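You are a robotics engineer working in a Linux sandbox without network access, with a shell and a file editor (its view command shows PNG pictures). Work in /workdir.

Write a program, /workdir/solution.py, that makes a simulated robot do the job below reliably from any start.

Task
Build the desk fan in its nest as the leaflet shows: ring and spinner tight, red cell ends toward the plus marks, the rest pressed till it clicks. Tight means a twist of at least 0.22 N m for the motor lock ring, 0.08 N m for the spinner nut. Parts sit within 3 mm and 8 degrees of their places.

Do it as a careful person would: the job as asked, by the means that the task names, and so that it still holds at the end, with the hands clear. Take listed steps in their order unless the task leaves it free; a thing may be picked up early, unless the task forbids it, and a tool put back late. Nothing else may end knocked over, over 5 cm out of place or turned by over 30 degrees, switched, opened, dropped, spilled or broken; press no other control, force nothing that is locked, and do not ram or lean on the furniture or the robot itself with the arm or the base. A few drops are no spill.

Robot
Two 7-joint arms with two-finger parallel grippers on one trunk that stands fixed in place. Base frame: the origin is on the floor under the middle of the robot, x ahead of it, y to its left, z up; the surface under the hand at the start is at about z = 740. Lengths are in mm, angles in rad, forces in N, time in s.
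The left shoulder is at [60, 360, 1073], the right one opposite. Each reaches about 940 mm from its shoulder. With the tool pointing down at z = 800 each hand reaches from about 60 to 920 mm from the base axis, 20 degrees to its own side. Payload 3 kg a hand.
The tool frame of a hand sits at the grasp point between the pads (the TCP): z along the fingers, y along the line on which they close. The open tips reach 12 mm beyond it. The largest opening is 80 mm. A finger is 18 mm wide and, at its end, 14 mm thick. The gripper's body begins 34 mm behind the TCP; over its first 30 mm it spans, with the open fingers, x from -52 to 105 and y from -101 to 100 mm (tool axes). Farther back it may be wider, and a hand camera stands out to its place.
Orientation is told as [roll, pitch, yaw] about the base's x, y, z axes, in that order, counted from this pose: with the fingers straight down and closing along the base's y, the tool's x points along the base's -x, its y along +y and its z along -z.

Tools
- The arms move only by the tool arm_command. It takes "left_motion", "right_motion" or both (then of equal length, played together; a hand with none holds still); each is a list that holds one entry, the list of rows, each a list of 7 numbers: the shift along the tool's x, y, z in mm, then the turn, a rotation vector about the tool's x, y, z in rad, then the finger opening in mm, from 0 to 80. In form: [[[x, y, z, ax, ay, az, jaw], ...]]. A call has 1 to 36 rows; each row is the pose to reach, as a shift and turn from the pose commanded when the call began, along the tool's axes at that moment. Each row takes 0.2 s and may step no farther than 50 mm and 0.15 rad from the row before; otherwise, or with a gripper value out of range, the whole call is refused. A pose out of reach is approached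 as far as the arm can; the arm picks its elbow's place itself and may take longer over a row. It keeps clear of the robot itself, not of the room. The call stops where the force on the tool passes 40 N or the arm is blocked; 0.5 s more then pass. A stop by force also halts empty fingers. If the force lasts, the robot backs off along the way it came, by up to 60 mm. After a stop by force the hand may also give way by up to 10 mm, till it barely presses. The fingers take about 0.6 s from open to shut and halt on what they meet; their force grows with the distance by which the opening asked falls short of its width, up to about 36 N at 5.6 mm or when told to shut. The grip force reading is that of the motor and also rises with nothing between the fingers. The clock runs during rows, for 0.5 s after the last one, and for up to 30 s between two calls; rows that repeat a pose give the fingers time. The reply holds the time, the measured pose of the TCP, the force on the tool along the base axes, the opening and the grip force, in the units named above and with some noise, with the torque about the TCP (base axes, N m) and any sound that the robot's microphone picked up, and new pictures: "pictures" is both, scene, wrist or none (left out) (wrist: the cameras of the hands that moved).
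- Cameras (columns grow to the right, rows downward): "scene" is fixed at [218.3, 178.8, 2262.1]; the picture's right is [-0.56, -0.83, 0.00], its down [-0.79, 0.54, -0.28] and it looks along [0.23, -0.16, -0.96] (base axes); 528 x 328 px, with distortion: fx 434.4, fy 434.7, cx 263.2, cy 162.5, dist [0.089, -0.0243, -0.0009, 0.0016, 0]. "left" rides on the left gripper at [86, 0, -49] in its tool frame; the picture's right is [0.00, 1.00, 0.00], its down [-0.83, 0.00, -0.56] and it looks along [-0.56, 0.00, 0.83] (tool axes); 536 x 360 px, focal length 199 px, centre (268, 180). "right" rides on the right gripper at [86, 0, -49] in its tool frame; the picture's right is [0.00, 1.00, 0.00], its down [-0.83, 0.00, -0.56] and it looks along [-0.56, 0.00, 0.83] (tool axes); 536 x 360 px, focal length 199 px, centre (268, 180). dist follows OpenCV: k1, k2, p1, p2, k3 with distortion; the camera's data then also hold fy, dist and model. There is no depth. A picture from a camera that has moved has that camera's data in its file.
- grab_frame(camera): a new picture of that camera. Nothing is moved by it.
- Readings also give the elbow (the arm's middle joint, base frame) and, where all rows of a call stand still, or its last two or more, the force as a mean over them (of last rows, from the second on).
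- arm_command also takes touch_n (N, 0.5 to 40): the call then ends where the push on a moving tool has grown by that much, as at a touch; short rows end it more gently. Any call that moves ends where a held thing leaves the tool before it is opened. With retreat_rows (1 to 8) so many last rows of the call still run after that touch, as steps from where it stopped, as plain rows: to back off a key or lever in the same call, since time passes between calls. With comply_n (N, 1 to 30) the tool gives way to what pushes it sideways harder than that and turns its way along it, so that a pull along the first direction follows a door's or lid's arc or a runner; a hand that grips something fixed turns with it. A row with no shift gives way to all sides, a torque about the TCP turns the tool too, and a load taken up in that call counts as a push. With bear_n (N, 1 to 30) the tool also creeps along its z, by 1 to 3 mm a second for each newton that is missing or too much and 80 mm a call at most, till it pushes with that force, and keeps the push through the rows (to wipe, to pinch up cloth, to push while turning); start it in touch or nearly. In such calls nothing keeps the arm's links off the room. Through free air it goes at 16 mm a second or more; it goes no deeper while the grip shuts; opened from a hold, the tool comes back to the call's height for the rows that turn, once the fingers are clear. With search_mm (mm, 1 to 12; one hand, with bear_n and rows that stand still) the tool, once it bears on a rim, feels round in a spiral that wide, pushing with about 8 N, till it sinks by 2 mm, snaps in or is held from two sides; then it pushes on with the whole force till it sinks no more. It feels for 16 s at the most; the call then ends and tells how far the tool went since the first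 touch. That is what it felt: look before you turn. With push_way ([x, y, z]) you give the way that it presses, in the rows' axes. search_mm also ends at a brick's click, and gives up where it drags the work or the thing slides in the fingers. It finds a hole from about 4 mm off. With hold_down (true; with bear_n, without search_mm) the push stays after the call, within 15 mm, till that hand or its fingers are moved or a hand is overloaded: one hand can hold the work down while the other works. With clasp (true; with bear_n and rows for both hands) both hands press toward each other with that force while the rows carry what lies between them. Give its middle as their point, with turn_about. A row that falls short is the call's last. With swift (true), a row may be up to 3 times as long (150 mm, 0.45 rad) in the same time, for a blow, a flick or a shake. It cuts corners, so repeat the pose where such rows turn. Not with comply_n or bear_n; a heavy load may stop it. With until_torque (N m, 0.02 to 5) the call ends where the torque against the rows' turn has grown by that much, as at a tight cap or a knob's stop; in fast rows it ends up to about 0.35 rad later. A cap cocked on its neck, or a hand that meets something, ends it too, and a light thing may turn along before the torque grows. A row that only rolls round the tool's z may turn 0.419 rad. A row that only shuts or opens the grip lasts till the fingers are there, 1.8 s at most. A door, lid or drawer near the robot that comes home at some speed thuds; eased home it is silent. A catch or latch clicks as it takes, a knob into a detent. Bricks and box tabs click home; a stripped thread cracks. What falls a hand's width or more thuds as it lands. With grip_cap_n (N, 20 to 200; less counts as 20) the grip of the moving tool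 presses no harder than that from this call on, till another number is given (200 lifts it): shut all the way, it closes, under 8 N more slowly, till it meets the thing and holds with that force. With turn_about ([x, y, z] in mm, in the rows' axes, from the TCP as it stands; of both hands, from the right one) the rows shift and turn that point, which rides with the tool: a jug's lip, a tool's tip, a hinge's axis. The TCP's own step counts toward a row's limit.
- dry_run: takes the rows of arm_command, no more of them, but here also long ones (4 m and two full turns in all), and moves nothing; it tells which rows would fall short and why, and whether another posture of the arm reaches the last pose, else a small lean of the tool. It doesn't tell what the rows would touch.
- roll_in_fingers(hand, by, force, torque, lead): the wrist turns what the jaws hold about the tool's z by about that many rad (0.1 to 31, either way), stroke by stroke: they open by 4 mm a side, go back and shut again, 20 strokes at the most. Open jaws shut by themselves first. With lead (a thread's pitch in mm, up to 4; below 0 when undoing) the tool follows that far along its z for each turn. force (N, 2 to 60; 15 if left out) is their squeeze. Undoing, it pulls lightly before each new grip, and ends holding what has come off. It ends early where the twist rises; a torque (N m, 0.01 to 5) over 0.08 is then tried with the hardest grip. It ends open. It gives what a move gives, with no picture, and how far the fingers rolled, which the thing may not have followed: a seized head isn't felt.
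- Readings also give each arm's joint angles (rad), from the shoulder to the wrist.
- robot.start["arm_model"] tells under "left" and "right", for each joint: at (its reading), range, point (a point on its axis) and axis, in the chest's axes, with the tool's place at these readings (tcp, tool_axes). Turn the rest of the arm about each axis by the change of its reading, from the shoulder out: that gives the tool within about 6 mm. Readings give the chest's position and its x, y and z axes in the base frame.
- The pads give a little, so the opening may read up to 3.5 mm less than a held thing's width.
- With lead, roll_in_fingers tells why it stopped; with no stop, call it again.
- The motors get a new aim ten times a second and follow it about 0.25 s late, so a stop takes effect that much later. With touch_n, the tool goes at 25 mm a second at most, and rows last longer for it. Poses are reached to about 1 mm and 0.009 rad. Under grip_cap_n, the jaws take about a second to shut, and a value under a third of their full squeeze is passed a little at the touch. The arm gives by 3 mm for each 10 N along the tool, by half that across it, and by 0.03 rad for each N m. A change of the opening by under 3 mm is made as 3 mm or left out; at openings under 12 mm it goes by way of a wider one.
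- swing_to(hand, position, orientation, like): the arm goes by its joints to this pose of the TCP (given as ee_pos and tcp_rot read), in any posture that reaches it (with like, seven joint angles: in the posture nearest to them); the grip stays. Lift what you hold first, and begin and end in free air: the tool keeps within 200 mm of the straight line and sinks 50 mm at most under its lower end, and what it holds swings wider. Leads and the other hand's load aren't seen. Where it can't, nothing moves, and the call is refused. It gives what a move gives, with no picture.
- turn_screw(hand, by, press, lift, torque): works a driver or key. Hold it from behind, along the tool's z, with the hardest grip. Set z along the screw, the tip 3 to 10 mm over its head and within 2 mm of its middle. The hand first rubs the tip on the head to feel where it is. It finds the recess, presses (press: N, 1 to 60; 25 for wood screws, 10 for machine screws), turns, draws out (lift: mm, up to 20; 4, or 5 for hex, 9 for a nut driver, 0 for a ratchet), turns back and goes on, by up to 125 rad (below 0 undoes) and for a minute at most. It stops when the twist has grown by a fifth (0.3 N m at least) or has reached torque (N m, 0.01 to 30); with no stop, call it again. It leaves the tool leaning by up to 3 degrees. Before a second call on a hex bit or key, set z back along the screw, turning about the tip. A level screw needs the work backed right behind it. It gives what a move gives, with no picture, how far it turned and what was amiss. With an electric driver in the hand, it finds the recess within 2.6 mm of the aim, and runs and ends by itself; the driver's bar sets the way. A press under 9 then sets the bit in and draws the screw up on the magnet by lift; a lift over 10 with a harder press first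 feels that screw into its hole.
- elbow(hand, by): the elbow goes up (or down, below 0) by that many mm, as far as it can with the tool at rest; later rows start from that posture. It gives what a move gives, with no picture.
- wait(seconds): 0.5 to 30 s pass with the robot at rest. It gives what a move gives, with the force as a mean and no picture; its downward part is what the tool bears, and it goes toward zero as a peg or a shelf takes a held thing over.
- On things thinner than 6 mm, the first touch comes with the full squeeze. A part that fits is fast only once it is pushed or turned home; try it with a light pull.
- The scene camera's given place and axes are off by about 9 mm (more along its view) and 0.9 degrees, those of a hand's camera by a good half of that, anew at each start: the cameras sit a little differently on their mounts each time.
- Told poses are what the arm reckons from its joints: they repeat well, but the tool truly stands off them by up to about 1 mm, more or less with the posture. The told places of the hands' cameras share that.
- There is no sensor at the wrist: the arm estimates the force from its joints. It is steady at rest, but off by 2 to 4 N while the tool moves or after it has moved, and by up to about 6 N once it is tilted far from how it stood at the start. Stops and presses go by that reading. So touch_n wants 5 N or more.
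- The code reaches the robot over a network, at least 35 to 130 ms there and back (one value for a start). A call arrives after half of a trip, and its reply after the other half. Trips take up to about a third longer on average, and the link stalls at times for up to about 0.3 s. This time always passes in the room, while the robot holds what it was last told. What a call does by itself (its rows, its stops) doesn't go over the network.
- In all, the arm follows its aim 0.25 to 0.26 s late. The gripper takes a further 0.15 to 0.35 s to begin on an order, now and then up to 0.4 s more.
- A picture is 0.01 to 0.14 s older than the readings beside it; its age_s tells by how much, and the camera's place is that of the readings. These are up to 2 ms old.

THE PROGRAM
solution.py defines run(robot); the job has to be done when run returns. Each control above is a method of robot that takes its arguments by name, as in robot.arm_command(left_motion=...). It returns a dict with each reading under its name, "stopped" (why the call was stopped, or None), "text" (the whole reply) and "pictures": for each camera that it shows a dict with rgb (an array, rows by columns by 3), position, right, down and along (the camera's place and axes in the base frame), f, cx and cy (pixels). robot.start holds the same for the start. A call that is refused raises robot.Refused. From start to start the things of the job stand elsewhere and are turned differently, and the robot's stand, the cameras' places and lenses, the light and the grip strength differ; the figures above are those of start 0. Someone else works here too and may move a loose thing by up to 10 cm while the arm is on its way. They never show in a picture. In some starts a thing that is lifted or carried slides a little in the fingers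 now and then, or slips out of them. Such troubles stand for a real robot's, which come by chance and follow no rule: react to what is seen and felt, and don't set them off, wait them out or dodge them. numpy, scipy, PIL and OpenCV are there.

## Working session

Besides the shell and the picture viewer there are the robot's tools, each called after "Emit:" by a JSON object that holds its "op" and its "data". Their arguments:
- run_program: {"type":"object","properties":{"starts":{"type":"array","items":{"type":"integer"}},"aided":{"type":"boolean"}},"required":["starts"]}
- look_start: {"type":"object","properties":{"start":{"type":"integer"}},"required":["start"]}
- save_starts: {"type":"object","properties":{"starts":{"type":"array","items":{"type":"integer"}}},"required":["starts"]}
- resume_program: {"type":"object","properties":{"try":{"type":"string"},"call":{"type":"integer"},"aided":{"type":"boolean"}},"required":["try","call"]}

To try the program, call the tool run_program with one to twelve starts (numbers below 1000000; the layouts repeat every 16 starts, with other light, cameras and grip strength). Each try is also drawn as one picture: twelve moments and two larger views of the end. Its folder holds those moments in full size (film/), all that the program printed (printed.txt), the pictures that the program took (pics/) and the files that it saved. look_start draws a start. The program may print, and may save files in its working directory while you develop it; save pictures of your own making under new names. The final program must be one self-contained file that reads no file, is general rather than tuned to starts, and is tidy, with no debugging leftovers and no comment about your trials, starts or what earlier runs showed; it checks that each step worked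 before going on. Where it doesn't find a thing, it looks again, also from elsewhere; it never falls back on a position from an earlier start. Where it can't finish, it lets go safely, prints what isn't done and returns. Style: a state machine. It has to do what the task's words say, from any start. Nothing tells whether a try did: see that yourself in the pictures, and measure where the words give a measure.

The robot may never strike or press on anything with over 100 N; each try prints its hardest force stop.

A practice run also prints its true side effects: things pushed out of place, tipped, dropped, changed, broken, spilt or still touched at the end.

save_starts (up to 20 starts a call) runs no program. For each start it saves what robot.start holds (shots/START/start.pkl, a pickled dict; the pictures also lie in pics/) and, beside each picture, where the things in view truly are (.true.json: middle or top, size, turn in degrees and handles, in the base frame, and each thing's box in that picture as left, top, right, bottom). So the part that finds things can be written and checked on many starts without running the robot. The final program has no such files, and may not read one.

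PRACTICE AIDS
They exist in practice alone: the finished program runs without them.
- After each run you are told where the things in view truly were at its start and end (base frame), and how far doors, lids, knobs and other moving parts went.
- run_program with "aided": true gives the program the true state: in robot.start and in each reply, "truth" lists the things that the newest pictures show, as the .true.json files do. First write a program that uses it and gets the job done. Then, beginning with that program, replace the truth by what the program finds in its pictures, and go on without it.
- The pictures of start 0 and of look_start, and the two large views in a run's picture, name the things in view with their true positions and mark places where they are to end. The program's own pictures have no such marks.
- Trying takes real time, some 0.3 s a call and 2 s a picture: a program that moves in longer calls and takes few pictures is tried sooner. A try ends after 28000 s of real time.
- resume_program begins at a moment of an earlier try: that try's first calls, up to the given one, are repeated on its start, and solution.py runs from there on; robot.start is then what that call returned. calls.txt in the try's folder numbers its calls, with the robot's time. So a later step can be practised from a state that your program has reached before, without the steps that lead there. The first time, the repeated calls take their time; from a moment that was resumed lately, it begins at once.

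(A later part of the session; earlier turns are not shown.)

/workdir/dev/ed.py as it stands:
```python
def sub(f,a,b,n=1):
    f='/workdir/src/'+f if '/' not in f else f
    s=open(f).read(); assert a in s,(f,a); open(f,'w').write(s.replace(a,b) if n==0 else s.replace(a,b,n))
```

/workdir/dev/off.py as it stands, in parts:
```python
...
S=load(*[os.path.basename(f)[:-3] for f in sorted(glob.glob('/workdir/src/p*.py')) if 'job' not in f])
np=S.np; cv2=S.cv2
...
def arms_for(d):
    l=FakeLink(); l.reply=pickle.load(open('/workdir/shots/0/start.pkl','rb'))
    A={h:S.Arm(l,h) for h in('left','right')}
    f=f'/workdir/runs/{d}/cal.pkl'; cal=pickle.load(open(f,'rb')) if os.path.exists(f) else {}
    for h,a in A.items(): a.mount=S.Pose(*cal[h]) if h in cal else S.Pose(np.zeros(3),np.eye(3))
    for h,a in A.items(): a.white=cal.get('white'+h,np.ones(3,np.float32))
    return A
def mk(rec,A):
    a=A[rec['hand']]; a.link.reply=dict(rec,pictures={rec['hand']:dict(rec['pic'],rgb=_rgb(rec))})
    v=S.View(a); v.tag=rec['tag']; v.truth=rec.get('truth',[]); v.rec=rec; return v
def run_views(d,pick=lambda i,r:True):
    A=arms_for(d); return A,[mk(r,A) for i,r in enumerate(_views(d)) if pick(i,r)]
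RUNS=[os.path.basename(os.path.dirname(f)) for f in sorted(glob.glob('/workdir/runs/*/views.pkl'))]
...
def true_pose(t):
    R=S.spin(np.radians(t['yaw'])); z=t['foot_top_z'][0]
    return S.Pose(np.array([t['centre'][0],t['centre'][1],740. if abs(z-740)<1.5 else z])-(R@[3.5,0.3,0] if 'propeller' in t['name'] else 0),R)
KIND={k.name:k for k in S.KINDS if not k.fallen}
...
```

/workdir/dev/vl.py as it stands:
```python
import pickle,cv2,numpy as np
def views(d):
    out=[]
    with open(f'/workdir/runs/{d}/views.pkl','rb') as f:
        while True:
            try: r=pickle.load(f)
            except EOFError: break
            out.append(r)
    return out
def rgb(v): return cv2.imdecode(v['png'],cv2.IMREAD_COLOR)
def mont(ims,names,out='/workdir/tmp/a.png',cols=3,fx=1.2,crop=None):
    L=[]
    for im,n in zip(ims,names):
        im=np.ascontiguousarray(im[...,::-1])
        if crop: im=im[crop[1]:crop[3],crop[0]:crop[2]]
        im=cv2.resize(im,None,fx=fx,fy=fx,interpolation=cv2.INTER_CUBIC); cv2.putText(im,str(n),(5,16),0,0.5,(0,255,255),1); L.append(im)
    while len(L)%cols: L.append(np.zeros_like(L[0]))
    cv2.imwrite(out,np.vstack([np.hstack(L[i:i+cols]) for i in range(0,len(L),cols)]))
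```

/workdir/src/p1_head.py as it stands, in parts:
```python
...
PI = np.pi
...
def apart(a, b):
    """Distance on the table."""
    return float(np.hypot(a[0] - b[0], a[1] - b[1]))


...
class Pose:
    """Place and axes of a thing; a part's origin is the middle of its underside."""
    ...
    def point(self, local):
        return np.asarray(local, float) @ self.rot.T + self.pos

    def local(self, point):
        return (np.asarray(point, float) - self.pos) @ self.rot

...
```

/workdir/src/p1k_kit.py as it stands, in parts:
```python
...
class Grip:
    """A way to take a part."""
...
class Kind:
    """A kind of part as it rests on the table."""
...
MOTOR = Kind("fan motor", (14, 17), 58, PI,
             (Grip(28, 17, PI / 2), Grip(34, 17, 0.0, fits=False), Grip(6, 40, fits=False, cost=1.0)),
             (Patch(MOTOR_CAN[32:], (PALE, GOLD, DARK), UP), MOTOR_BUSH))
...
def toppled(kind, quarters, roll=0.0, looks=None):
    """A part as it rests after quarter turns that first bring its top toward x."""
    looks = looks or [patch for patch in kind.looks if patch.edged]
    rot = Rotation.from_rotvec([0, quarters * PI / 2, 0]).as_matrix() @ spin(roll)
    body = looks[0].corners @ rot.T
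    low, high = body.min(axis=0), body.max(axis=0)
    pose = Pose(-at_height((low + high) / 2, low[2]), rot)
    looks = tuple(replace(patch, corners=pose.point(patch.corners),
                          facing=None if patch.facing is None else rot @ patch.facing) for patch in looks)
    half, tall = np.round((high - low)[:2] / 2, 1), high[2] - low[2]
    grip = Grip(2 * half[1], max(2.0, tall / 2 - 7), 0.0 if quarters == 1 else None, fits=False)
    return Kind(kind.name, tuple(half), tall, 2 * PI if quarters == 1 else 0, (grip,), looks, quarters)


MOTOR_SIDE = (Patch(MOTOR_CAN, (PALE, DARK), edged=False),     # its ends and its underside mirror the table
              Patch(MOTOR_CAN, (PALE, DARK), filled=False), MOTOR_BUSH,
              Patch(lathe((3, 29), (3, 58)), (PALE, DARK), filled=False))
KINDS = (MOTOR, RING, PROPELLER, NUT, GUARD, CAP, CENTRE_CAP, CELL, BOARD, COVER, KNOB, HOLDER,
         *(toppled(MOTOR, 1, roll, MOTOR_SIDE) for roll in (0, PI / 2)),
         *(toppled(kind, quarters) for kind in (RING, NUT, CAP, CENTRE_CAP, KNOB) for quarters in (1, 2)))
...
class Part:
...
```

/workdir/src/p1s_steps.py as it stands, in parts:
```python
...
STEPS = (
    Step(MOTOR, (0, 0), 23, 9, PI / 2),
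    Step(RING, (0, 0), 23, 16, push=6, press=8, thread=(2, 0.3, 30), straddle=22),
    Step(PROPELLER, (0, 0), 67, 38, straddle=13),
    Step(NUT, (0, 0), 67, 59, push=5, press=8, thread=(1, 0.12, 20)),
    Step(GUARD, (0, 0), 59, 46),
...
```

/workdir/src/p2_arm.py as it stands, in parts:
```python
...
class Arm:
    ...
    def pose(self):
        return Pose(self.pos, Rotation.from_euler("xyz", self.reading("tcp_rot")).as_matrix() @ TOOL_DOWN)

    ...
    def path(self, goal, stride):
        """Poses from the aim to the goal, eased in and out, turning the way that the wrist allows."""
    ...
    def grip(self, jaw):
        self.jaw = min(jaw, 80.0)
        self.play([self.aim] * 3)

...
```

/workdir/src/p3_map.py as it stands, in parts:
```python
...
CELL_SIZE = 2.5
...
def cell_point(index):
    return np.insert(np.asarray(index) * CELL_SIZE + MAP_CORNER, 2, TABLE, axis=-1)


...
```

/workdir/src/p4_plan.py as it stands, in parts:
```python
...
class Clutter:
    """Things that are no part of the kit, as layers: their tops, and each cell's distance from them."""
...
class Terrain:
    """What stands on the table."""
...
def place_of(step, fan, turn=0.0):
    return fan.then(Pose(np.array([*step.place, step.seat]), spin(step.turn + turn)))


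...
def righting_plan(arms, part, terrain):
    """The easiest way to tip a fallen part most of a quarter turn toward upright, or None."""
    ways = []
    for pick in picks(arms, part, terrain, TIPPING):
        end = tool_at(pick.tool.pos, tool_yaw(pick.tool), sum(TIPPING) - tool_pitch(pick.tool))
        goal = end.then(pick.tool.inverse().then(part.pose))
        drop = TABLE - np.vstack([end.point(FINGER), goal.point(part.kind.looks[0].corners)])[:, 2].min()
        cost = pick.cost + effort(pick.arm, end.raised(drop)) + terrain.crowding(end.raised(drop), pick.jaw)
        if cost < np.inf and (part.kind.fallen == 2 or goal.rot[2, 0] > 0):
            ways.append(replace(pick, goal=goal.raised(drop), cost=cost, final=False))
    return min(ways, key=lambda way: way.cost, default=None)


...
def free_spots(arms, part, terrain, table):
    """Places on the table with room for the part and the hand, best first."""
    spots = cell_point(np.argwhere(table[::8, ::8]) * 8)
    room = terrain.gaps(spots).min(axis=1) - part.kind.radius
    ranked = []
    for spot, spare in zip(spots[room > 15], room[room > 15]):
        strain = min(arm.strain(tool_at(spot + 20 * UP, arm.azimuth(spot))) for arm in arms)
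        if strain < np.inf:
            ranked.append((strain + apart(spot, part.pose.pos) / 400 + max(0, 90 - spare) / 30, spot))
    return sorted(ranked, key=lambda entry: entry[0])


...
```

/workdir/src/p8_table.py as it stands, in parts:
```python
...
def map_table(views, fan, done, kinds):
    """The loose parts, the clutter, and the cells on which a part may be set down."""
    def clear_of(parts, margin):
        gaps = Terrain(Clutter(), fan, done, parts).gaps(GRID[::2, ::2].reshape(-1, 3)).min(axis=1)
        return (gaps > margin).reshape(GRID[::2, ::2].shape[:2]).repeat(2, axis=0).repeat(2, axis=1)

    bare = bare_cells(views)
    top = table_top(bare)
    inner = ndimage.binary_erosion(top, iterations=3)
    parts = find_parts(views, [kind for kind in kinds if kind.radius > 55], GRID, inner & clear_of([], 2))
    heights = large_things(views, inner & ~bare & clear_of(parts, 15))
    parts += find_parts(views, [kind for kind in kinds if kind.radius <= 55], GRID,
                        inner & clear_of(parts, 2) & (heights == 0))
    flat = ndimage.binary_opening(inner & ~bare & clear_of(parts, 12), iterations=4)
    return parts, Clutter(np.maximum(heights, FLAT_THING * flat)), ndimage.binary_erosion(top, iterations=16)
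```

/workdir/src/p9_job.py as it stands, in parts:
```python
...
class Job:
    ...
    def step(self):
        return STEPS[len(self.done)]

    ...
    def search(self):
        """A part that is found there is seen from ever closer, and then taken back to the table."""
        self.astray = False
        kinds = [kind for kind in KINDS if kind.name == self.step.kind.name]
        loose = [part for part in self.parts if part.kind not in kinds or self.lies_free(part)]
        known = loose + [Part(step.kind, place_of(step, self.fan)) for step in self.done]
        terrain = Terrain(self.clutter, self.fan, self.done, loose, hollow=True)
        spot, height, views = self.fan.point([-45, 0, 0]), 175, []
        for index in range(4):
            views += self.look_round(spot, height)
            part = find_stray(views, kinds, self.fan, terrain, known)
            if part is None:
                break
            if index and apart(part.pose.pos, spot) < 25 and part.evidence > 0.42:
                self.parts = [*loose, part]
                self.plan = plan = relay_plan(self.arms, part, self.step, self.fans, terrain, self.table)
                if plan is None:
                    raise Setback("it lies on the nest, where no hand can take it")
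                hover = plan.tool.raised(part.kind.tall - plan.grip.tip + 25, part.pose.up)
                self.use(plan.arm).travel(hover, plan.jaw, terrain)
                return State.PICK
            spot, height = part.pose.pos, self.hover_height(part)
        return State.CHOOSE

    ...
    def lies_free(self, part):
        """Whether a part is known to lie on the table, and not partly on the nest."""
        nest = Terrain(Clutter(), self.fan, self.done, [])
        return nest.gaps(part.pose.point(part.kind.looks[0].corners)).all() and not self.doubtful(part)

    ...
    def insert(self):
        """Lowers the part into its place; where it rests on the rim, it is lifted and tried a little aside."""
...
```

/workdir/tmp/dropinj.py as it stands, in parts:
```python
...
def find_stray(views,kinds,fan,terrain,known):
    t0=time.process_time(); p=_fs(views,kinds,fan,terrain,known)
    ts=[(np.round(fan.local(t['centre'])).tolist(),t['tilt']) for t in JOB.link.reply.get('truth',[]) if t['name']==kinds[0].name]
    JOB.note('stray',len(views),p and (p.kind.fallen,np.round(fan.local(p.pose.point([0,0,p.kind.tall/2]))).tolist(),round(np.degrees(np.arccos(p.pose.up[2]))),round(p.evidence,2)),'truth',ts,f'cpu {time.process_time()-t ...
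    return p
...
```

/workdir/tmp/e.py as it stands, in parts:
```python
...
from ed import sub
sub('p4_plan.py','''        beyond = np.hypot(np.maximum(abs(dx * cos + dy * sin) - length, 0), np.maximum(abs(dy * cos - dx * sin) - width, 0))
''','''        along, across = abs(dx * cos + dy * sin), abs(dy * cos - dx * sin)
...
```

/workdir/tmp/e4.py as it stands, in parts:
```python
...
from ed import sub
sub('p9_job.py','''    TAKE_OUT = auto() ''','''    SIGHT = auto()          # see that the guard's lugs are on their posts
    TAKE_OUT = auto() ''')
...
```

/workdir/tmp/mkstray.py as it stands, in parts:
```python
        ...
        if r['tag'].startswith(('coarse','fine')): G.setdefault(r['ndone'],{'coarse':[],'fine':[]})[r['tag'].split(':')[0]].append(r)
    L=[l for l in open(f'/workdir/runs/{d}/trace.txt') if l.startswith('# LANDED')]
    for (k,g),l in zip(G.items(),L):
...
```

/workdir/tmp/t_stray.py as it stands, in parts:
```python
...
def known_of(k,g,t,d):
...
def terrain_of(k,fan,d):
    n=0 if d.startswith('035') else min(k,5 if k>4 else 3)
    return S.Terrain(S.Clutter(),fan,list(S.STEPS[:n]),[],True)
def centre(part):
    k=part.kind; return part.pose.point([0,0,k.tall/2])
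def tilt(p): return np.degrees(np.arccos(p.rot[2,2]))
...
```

View /workdir/tmp/a.png

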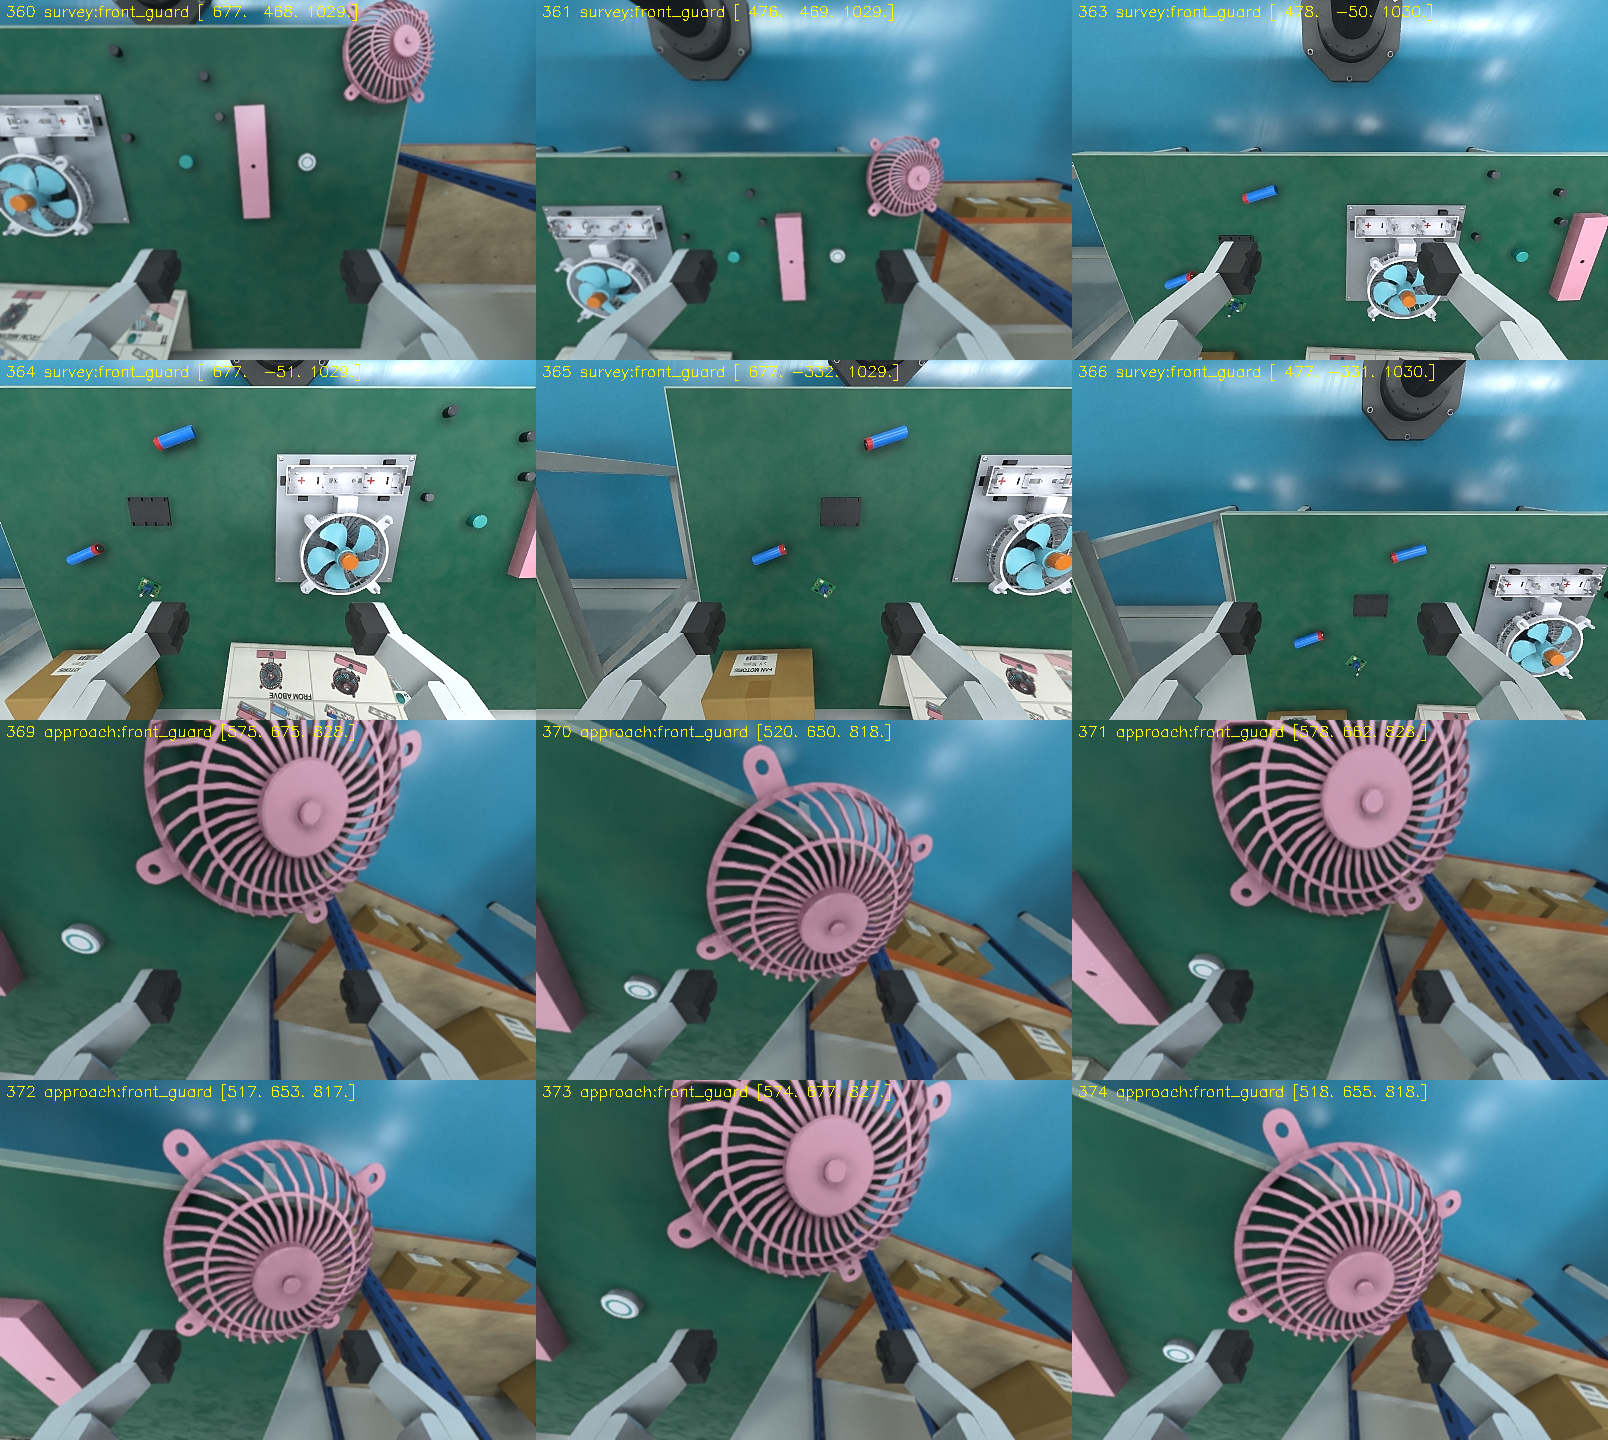

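```bash
cd /workdir && cat > tmp/v2.py <<'EOF'
import sys; sys.path.insert(0,'/workdir/dev')
from off import *
ims=[];labs=[]
for d,name in (('037_start2','retaining'),('037_start0','centre')):
    A,V=run_views(d,lambda i,r:r['tag'].startswith('search:'+name))
    for v in V[:6]: ims.append(v.rgb.astype(np.uint8)[0:300,90:450]); labs.append(f'{v.rec["ncall"]}')
mont(ims,labs,'tmp/a.png',cols=4,fx=1.2)
EOF
python3 tmp/v2.py
```

```text
(no output)
```

View /workdir/tmp/a.png

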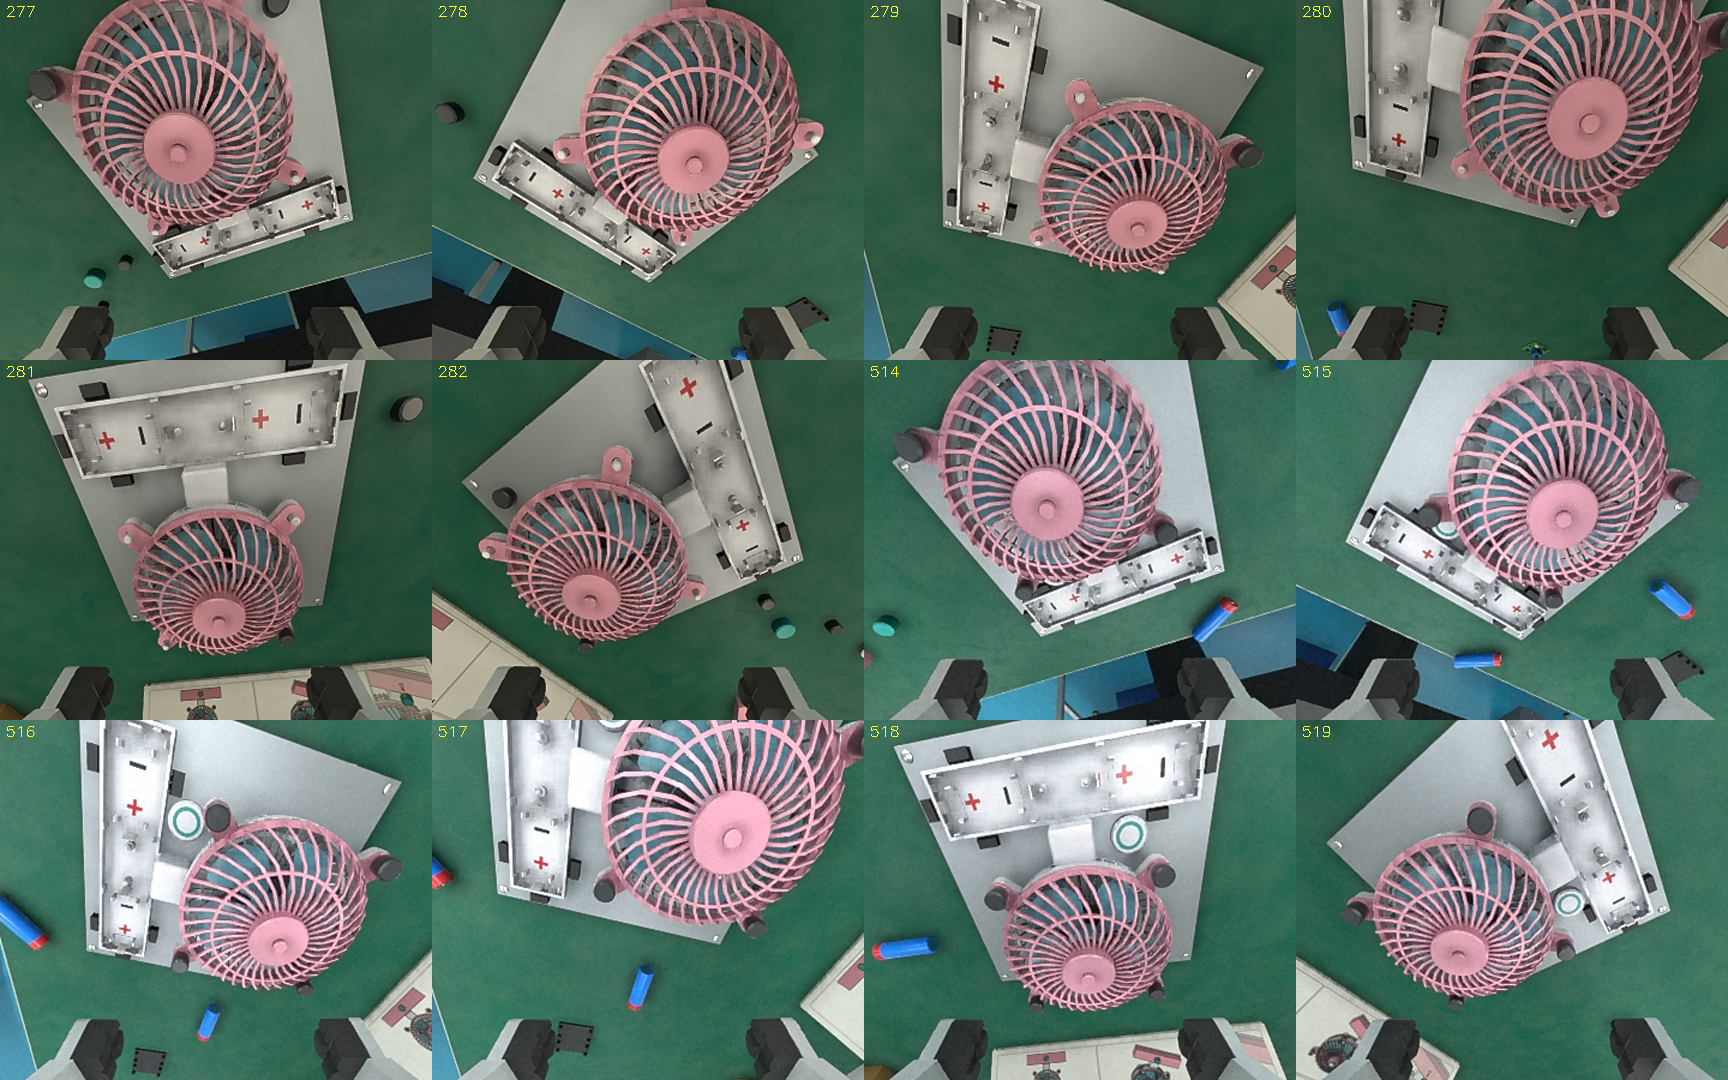

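```bash
cd /workdir && grep -H "left the tool" runs/0[123]*/trace.txt | sed -E 's/runs\///; s/\/trace.txt//; s/F=\[[^]]*\]//; s/r=\[[^]]*\]//' | cut -c1-175 | head -50
```

```text
012_start0:306 carry:battery_cell r t=816.3 n=7  p=[684.7, -173.7, 813.6]   Tz=-0.25 w=0.0 q3=0.831 H=44.5 stopped in row 5 (right hand): the held thing left the tool; the com
018_start18:332 carry:battery_cell r t=862.5 n=6  p=[483.7, -392.4, 834.6]   Tz=0.07 w=0.0 q3=-0.047 H=66.5 stopped in row 6 (right hand): the held thing left the tool; the co
022_start7:109 pick:fan_motor l t=226.3 n=3  p=[734.6, 564.8, 763.9]   Tz=-0.12 w=0.0 q3=-0.131 stopped in row 1 (left hand): the held thing left the tool; the commanded pose 
025_start101:425 carry:speed_board r t=1020.9 n=15  p=[693.3, -67.0, 852.3]   Tz=-0.2 w=0.0 q3=-0.18 H=70.5 heard: thud | stopped in row 9 (right hand): the held thing left th
025_start105:327 carry:centre_cap r t=811.4 n=9  p=[336.1, 213.2, 861.0]   Tz=-0.17 w=0.0 q3=0.564 H=106.2 stopped in row 9 (right hand): the held thing left the tool; the com
025_start108:68 carry:fan_motor r t=145.1 n=6  p=[370.9, 237.4, 836.3]   Tz=-0.11 w=0.0 q3=0.325 H=58.2 stopped in row 6 (right hand): the held thing left the tool; the comman
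025_start108:106 carry:fan_motor r t=234.8 n=6  p=[371.9, 239.1, 839.6]   Tz=0.0 w=0.0 q3=0.909 H=61.7 stopped in row 6 (right hand): the held thing left the tool; the command
025_start109:193 carry:front_guard l t=637.4 n=7  p=[805.8, 322.7, 865.4]   Tz=0.06 w=9.6 q3=0.183 H=35.5 stopped in row 7 (left hand): the held thing left the tool; the comma
025_start111:70 carry:fan_motor r t=140.2 n=9  p=[546.4, 89.7, 840.0]   Tz=0.04 w=0.0 q3=0.155 H=62.1 stopped in row 4 (right hand): the held thing left the tool; the commande
025_start111:432 carry:battery_cell r t=1074.0 n=18  p=[528.1, -155.4, 833.4]   Tz=-0.16 w=0.0 q3=0.218 H=65.5 stopped in row 10 (right hand): the held thing left the tool; th
028_start118:402 carry:foot_cover l t=965.0 n=8  p=[526.6, 540.0, 853.4]   Tz=-0.1 w=33.6 q3=0.089 H=71.1 stopped in row 6 (left hand): the held thing left the tool; the comma
028_start119:376 carry:battery_cell l t=933.5 n=6  p=[828.7, 62.1, 840.6]   Tz=-0.07 w=0.0 q3=0.74 H=78.6 stopped in row 6 (left hand): the held thing left the tool; the comma
029_start119:358 carry:battery_cell l t=886.6 n=6  p=[829.3, 62.3, 840.5]   Tz=-0.1 w=0.0 q3=0.457 H=78.8 stopped in row 6 (left hand): the held thing left the tool; the comma
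029_start127:258 set_down:retaining_cap r t=731.2 n=8  p=[484.9, -39.9, 769.4]   Tz=-0.05 w=0.0 q3=0.279 H=14.0 stopped in row 8 (right hand): the held thing left the tool; th
029_start132:434 carry:battery_cell r t=978.5 n=6  p=[650.0, -259.6, 828.5]   Tz=0.01 w=0.0 q3=0.588 H=60.3 stopped in row 6 (right hand): the held thing left the tool; the co
030_start127:339 carry:battery_cell r t=875.6 n=17  p=[549.0, -269.2, 834.2]   Tz=-0.09 w=0.0 q3=0.222 H=66.1 stopped in row 6 (right hand): the held thing left the tool; the 
030_start136:353 carry:battery_cell r t=884.5 n=18  p=[620.6, -44.4, 848.0]   Tz=-0.03 w=0.0 q3=0.239 H=80.0 stopped in row 10 (right hand): the held thing left the tool; the 
030_start139:410 carry:foot_cover l t=986.5 n=8  p=[531.7, 297.7, 870.9]   Tz=-0.14 w=37.4 q3=0.318 H=88.6 stopped in row 8 (left hand): the held thing left the tool; the comm
030_start139:444 carry:foot_cover l t=1062.9 n=8  p=[531.3, 297.7, 868.6]   Tz=-0.1 w=37.4 q3=-0.113 H=86.7 stopped in row 8 (left hand): the held thing left the tool; the com
030_start141:448 carry:foot_cover l t=1131.5 n=16  p=[676.9, 254.1, 874.4]   Tz=-0.07 w=0.0 q3=0.199 H=92.4 heard: thud | stopped in row 8 (left hand): the held thing left the
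031_start144:244 carry:retaining_cap l t=724.2 n=7  p=[585.5, 198.6, 814.3]   Tz=-0.05 w=0.0 q3=0.01 H=9.1 stopped in row 5 (left hand): the held thing left the tool; the comm
033_start156:298 carry:retaining_cap l t=818.3 n=17  p=[503.0, 299.0, 842.7]   Tz=-0.01 w=0.0 q3=0.215 H=37.8 stopped in row 11 (left hand): the held thing left the tool; the 
033_start161:195 carry:front_guard l t=643.3 n=12  p=[699.7, 330.5, 869.8]   Tz=0.12 w=0.0 q3=0.051 H=38.8 stopped in row 5 (left hand): the held thing left the tool; the comm
```

```bash
cd /workdir && cat > tmp/e1.py <<'EOF'
import sys; sys.path.insert(0,'/workdir/dev')
from ed import sub
sub('p8_table.py','''    """The loose parts, the clutter, and the cells on which a part may be set down."""''','''    """The loose parts, the clutter, and how far each cell lies inside the table's edge."""''')
sub('p8_table.py','''ndimage.binary_erosion(top, iterations=16)''','''ndimage.distance_transform_edt(top) * CELL_SIZE''')
sub('p4_plan.py','''    spots = cell_point(np.argwhere(table[::8, ::8]) * 8)
''','''    spots = cell_point(np.argwhere(table[::8, ::8] > part.kind.radius + 30) * 8)
''')
sub('p4_plan.py','''(part.kind.fallen == 2 or goal.rot[2, 0] > 0)''','''(part.kind.fallen == 2 or goal.rot[2, 0] > 0.5)''')
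sub('p1k_kit.py','''    grip = Grip(2 * half[1], max(2.0, tall / 2 - 7), 0.0 if quarters == 1 else None, fits=False)
    return Kind(kind.name, tuple(half), tall, 2 * PI if quarters == 1 else 0, (grip,), looks, quarters)
''','''    grip = Grip(2 * half[1], max(2.0, tall / 2 - 7), 0.0 if quarters == 1 else None, fits=False)
    grips = grip, replace(grip, tip=grip.tip + 3, cost=2.0)
    if quarters == 1 and kind is not MOTOR:     # by its ends, for one that has rolled against something
        grips += Grip(2 * half[0], max(3.0, tall - 20), PI / 2, fits=False, cost=1.0),
    return Kind(kind.name, tuple(half), tall, 2 * PI if quarters == 1 else 0, grips, looks, quarters)
''')
sub('p9_job.py','''        kinds = [kind for kind in KINDS if kind.name == self.step.kind.name]
        loose = [part for part in self.parts if part.kind not in kinds or self.lies_free(part)]
''','''        name = self.step.kind.name
        kinds = [kind for kind in KINDS if kind.name == name and kind.fallen < 2]
        loose = [part for part in self.parts if part.kind.name != name or self.lies_free(part)]
''')
EOF
python3 tmp/e1.py; grep -n "distance_transform_edt(top)" src/p8_table.py | awk '{print length}'
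cat > tmp/t_st3.py <<'EOF'
import sys; sys.path.insert(0,'/workdir/dev'); sys.path.insert(0,'/workdir/tmp')
from off import *
import t_stray as T
cv2.setNumThreads(1); np.set_printoptions(suppress=True)
def cases():
    for i,(d,k,t,loc,g) in enumerate(T.cases):
        if loc[2]<0 or 'motor' == t['name'][-5:]: continue
        fan,known=T.known_of(k,g,t,d)
        yield f'{i}',d,t,g['coarse'],g['fine'],fan,known,T.terrain_of(k,fan,d)
    for d in [r for r in RUNS if r[:3] in ('037','038','039')]:
        R=[r for r in _views(d) if r['tag'].startswith('search')]; seen=set()
        groups=[]
        for r in R:
            if groups and r['ncall']-groups[-1][-1]['ncall']<6: groups[-1].append(r)
            else: groups.append([r])
        for g in groups:
            k=g[0]['ndone']
            if k in seen: continue
            seen.add(k); fan=S.Pose(*g[0]['fan']); name=S.STEPS[k].kind.name; done=list(S.STEPS[:k])
            inst=[S.Part(s.kind,S.place_of(s,fan)) for s in done]
            U={(u['name'],round(u['centre'][0]/8),round(u['centre'][1]/8)):u for r in g[:6] for u in r['truth'] if u['name'] in KIND}
            ts=[u for u in U.values() if u['name']==name and not any(S.apart(u['centre'],p.pose.pos)<3 and p.kind.name==name for p in inst)]
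            if not ts: continue
            t=min(ts,key=lambda u:S.apart(u['centre'],fan.point([-45,0,0])))
            loose=[S.Part(KIND[u['name']],true_pose(u)) for u in U.values() if u is not t and S.apart(u['centre'],t['centre'])>3 and u['foot_top_z'][0]<742]
            yield f'{d[:3]}_{d[9:]}_{k}',d,t,g[:6],g[6:12],fan,loose+inst,S.Terrain(S.Clutter(),fan,done,loose,True)
from vl import views as _views
if __name__=='__main__':
  which=sys.argv[1]; part,parts=int(sys.argv[2]),int(sys.argv[3]); ids=sys.argv[4:]
  for n,(i,d,t,co,fi,fan,known,terrain) in enumerate(cases()):
    if n%parts!=part or ids and i not in ids: continue
    A=arms_for(d); V=[mk(r,A) for r in co+(fi if which=='f' else [])]
    kinds=[x for x in S.KINDS if x.name==t['name'] and x.fallen<2]
    t0=time.time(); p=S.find_stray(V,kinds,fan,terrain,known)
    print(f"{i:9} {t['name'][-12:]:13}",fan.local(t['centre']).round(),'tilt',t['tilt'],f'{time.time()-t0:.0f}s |',*(('None',) if p is None else (p.kind.fallen,(T.centre(p)-t['centre']).round(1),f'tilt {T.tilt(p.pose):.0f} ev {p.evidence:.2f}','OK' if np.linalg.norm(T.centre(p)-t['centre'])<6 else 'WRONG')),flush=True)
EOF
cat > tmp/par.sh <<'EOF'
cd /workdir; m=$1; shift
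python3 tmp/t_st3.py $m 0 2 "$@" > tmp/o1.txt 2>&1 & python3 tmp/t_st3.py $m 1 2 "$@" > tmp/o2.txt 2>&1; wait; cat tmp/o1.txt tmp/o2.txt | sort -k2,3
EOF
time sh tmp/par.sh c | tee tmp/base_c.txt
```

```text
117
2         an propeller  [-4.  6. 42.] tilt 25 1s | 0 [ 1.3  0.8 -1.5] tilt 23 ev 0.72 OK
5         an propeller  [  63. -109.   30.] tilt 26 1s | 0 [-6.8  6.3 -5.1] tilt 29 ev 0.76 WRONG
8         an propeller  [  21. -120.   32.] tilt 27 1s | 0 [ 0.1 11.9 -3.1] tilt 29 ev 0.75 WRONG
1         or lock ring  [ 32. -46.  55.] tilt 8 4s | 0 [ 0.  -2.2 -2.2] tilt 5 ev 0.86 OK
4         or lock ring  [-82. -81.  24.] tilt 162 3s | 0 [-0.1 -0.2 -2.1] tilt 14 ev 0.63 OK
7         or lock ring  [   4. -151.   10.] tilt 180 4s | 0 [ 0.9 -0.6 -0.9] tilt 6 ev 0.89 OK
11        an propeller  [ 24. -26.  56.] tilt 44 1s | 0 [-2.6 -0.5 -0.8] tilt 43 ev 0.68 OK
17        battery cell  [-48. -82.  15.] tilt 168 7s | 0 [-0.3 -1.7  3.1] tilt 9 ev 0.50 OK
18        battery cell  [ -51. -151.    9.] tilt 105 6s | 0 [-0.2 -1.2  0.1] tilt 0 ev 0.88 OK
28        battery cell  [-105.  -67.   25.] tilt 159 5s | 0 [-1.3 -1.5 -0.3] tilt 14 ev 0.92 OK
39        battery cell  [ 146. -117.    9.] tilt 0 6s | 0 [-2.8 -0.3  0.4] tilt 3 ev 0.94 OK
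40        battery cell  [-49. 109.  15.] tilt 158 5s | 0 [-0.6 -0.1 -0.5] tilt 4 ev 0.80 OK
47        battery cell  [  30. -133.   13.] tilt 145 6s | 0 [ 0.1 -1.9 -0.6] tilt 8 ev 0.80 OK
48        battery cell  [-60. -57.  15.] tilt 22 5s | 0 [-0.2 -0.8  0.7] tilt 5 ev 0.36 OK
16        centre cap    [-35. 154.   5.] tilt 0 6s | None
26        centre cap    [-39.  88.  11.] tilt 180 5s | 0 [-75.  -23.4   9.6] tilt 14 ev 0.39 WRONG
38        centre cap    [-57. 165.   5.] tilt 0 5s | 0 [ -57.1 -100.9   19.4] tilt 9 ev 0.34 WRONG
46        centre cap    [-31.  30.  81.] tilt 6 5s | 0 [ 0.5 -0.   0. ] tilt 5 ev 0.76 OK
14        etaining cap  [100. 212.   6.] tilt 180 12s | None
15        etaining cap  [-72.  90.  12.] tilt 0 13s | 1 [ -23.4 -160.6   -2.8] tilt 16 ev 0.32 WRONG
24        etaining cap  [-118.  153.    6.] tilt 0 11s | 1 [  20.7 -222.     1.9] tilt 7 ev 0.34 WRONG
25        etaining cap  [-80.  92.  12.] tilt 0 10s | 1 [ -16.4 -160.8   -4.7] tilt 6 ev 0.36 WRONG
36        etaining cap  [-85.  31.  12.] tilt 0 11s | 1 [-70.8  39.6   1.4] tilt 26 ev 0.31 WRONG
37        etaining cap  [-85.  31.  12.] tilt 0 11s | 1 [-70.7  40.2  -3. ] tilt 18 ev 0.33 WRONG
44        etaining cap  [10. 92. 14.] tilt 90 10s | 1 [ 0.5 -0.1 -1.3] tilt 1 ev 0.42 OK
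45        etaining cap  [-92. 124.   6.] tilt 180 10s | 0 [ 0.7 -0.4  1.5] tilt 7 ev 0.69 OK
20        foot cover    [-141.  119.   24.] tilt 8 2s | 0 [1.3 0.1 0. ] tilt 8 ev 0.97 OK
30        foot cover    [-94. 117.  29.] tilt 11 2s | 0 [ 0.2 -0.6 -0.8] tilt 11 ev 0.91 OK
42        foot cover    [-124.   70.   28.] tilt 4 3s | 0 [0.7 0.3 1.3] tilt 4 ev 0.98 OK
50        foot cover    [-119.   84.   31.] tilt 12 4s | 0 [ 0.1 -0.7 -0.3] tilt 12 ev 0.96 OK
13        front guard   [21. 79. 55.] tilt 24 1s | 0 [-0.3  0.4  1.4] tilt 22 ev 0.84 OK
23        front guard   [ 8. 25. 69.] tilt 0 3s | 0 [-0.6  0.4  0. ] tilt 1 ev 0.83 OK
33        front guard   [ 18. 101.  50.] tilt 22 1s | 0 [-0.2 -0.6  1.7] tilt 20 ev 0.84 OK
35        front guard   [-10. 120.  55.] tilt 28 1s | 0 [-0.   0.5  0.5] tilt 27 ev 0.86 OK
10        or lock ring  [ -44. -117.   16.] tilt 13 3s | 0 [-0.3 -1.5 -1.6] tilt 16 ev 0.95 OK
19        speed board   [-155. -136.   16.] tilt 0 5s | None
29        speed board   [-84. -55.  16.] tilt 121 5s | 0 [-127.4  215.4   70.7] tilt 8 ev 0.34 WRONG
41        speed board   [ -22. -165.   10.] tilt 121 6s | 0 [-199.3  226.    84.2] tilt 4 ev 0.31 WRONG
49        speed board   [-104.  -67.   34.] tilt 6 6s | 0 [-95.8  -8.2  63.4] tilt 11 ev 0.38 WRONG
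31        speed knob    [-122.   48.   61.] tilt 11 2s | 0 [-0.3 -0.5 -0.6] tilt 10 ev 0.69 OK
43        speed knob    [-82.  52.  13.] tilt 180 2s | 1 [-1.6 -0.5  3.4] tilt 22 ev 0.57 OK
12        spinner nut   [ -41. -210.   13.] tilt 90 0s | None
22        spinner nut   [-39. -14.  22.] tilt 90 0s | None
32        spinner nut   [  2. -70.  53.] tilt 0 2s | 0 [-0.7 -1.2  0.6] tilt 1 ev 0.98 OK
34        spinner nut   [-71. -99.  13.] tilt 0 1s | 0 [ 0.1  0.3 -0.2] tilt 4 ev 0.81 OK
037_4_2   an propeller  [ 11. -31.  67.] tilt 17 1s | 0 [ 0.3  2.9 -0. ] tilt 15 ev 0.68 OK
037_0_9   centre cap    [-81.  46.  11.] tilt 0 7s | 0 [ -8.7 -44.5  42.1] tilt 14 ev 0.39 WRONG
037_2_6   etaining cap  [ 44. -85.  12.] tilt 0 13s | 0 [-140.2   15.8   -3.5] tilt 3 ev 0.31 WRONG
037_2_8   etaining cap  [ 45. -85.  12.] tilt 0 14s | 1 [-140.7   16.1   -4.8] tilt 5 ev 0.39 WRONG
037_4_6   etaining cap  [ -76. -113.   12.] tilt 0 12s | 0 [0.5 0.9 0.2] tilt 10 ev 0.80 OK
037_0_4   front guard   [ 39. 153.  27.] tilt 3 1s | 0 [-1.   0.3  0.2] tilt 2 ev 0.71 OK
037_4_4   front guard   [-16.  93.  53.] tilt 24 1s | 0 [0.7 0.7 0.1] tilt 23 ev 0.87 OK
037_5_4   front guard   [ 8. 22. 70.] tilt 1 4s | 0 [ 0.3 -0.1  0.7] tilt 1 ev 0.83 OK
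037_5_1   or lock ring  [-31. -64.  56.] tilt 0 1s | 0 [ 1.  -0.2 -1.3] tilt 3 ev 0.86 OK
037_3_3   spinner nut   [ -1. -49.  22.] tilt 90 0s | None
037_4_14  speed knob    [-149.   34.   44.] tilt 0 2s | 0 [-0.8  1.1 -0.5] tilt 31 ev 0.72 OK
real	2m26.093s
user	4m16.448s
sys	0m2.912s
```

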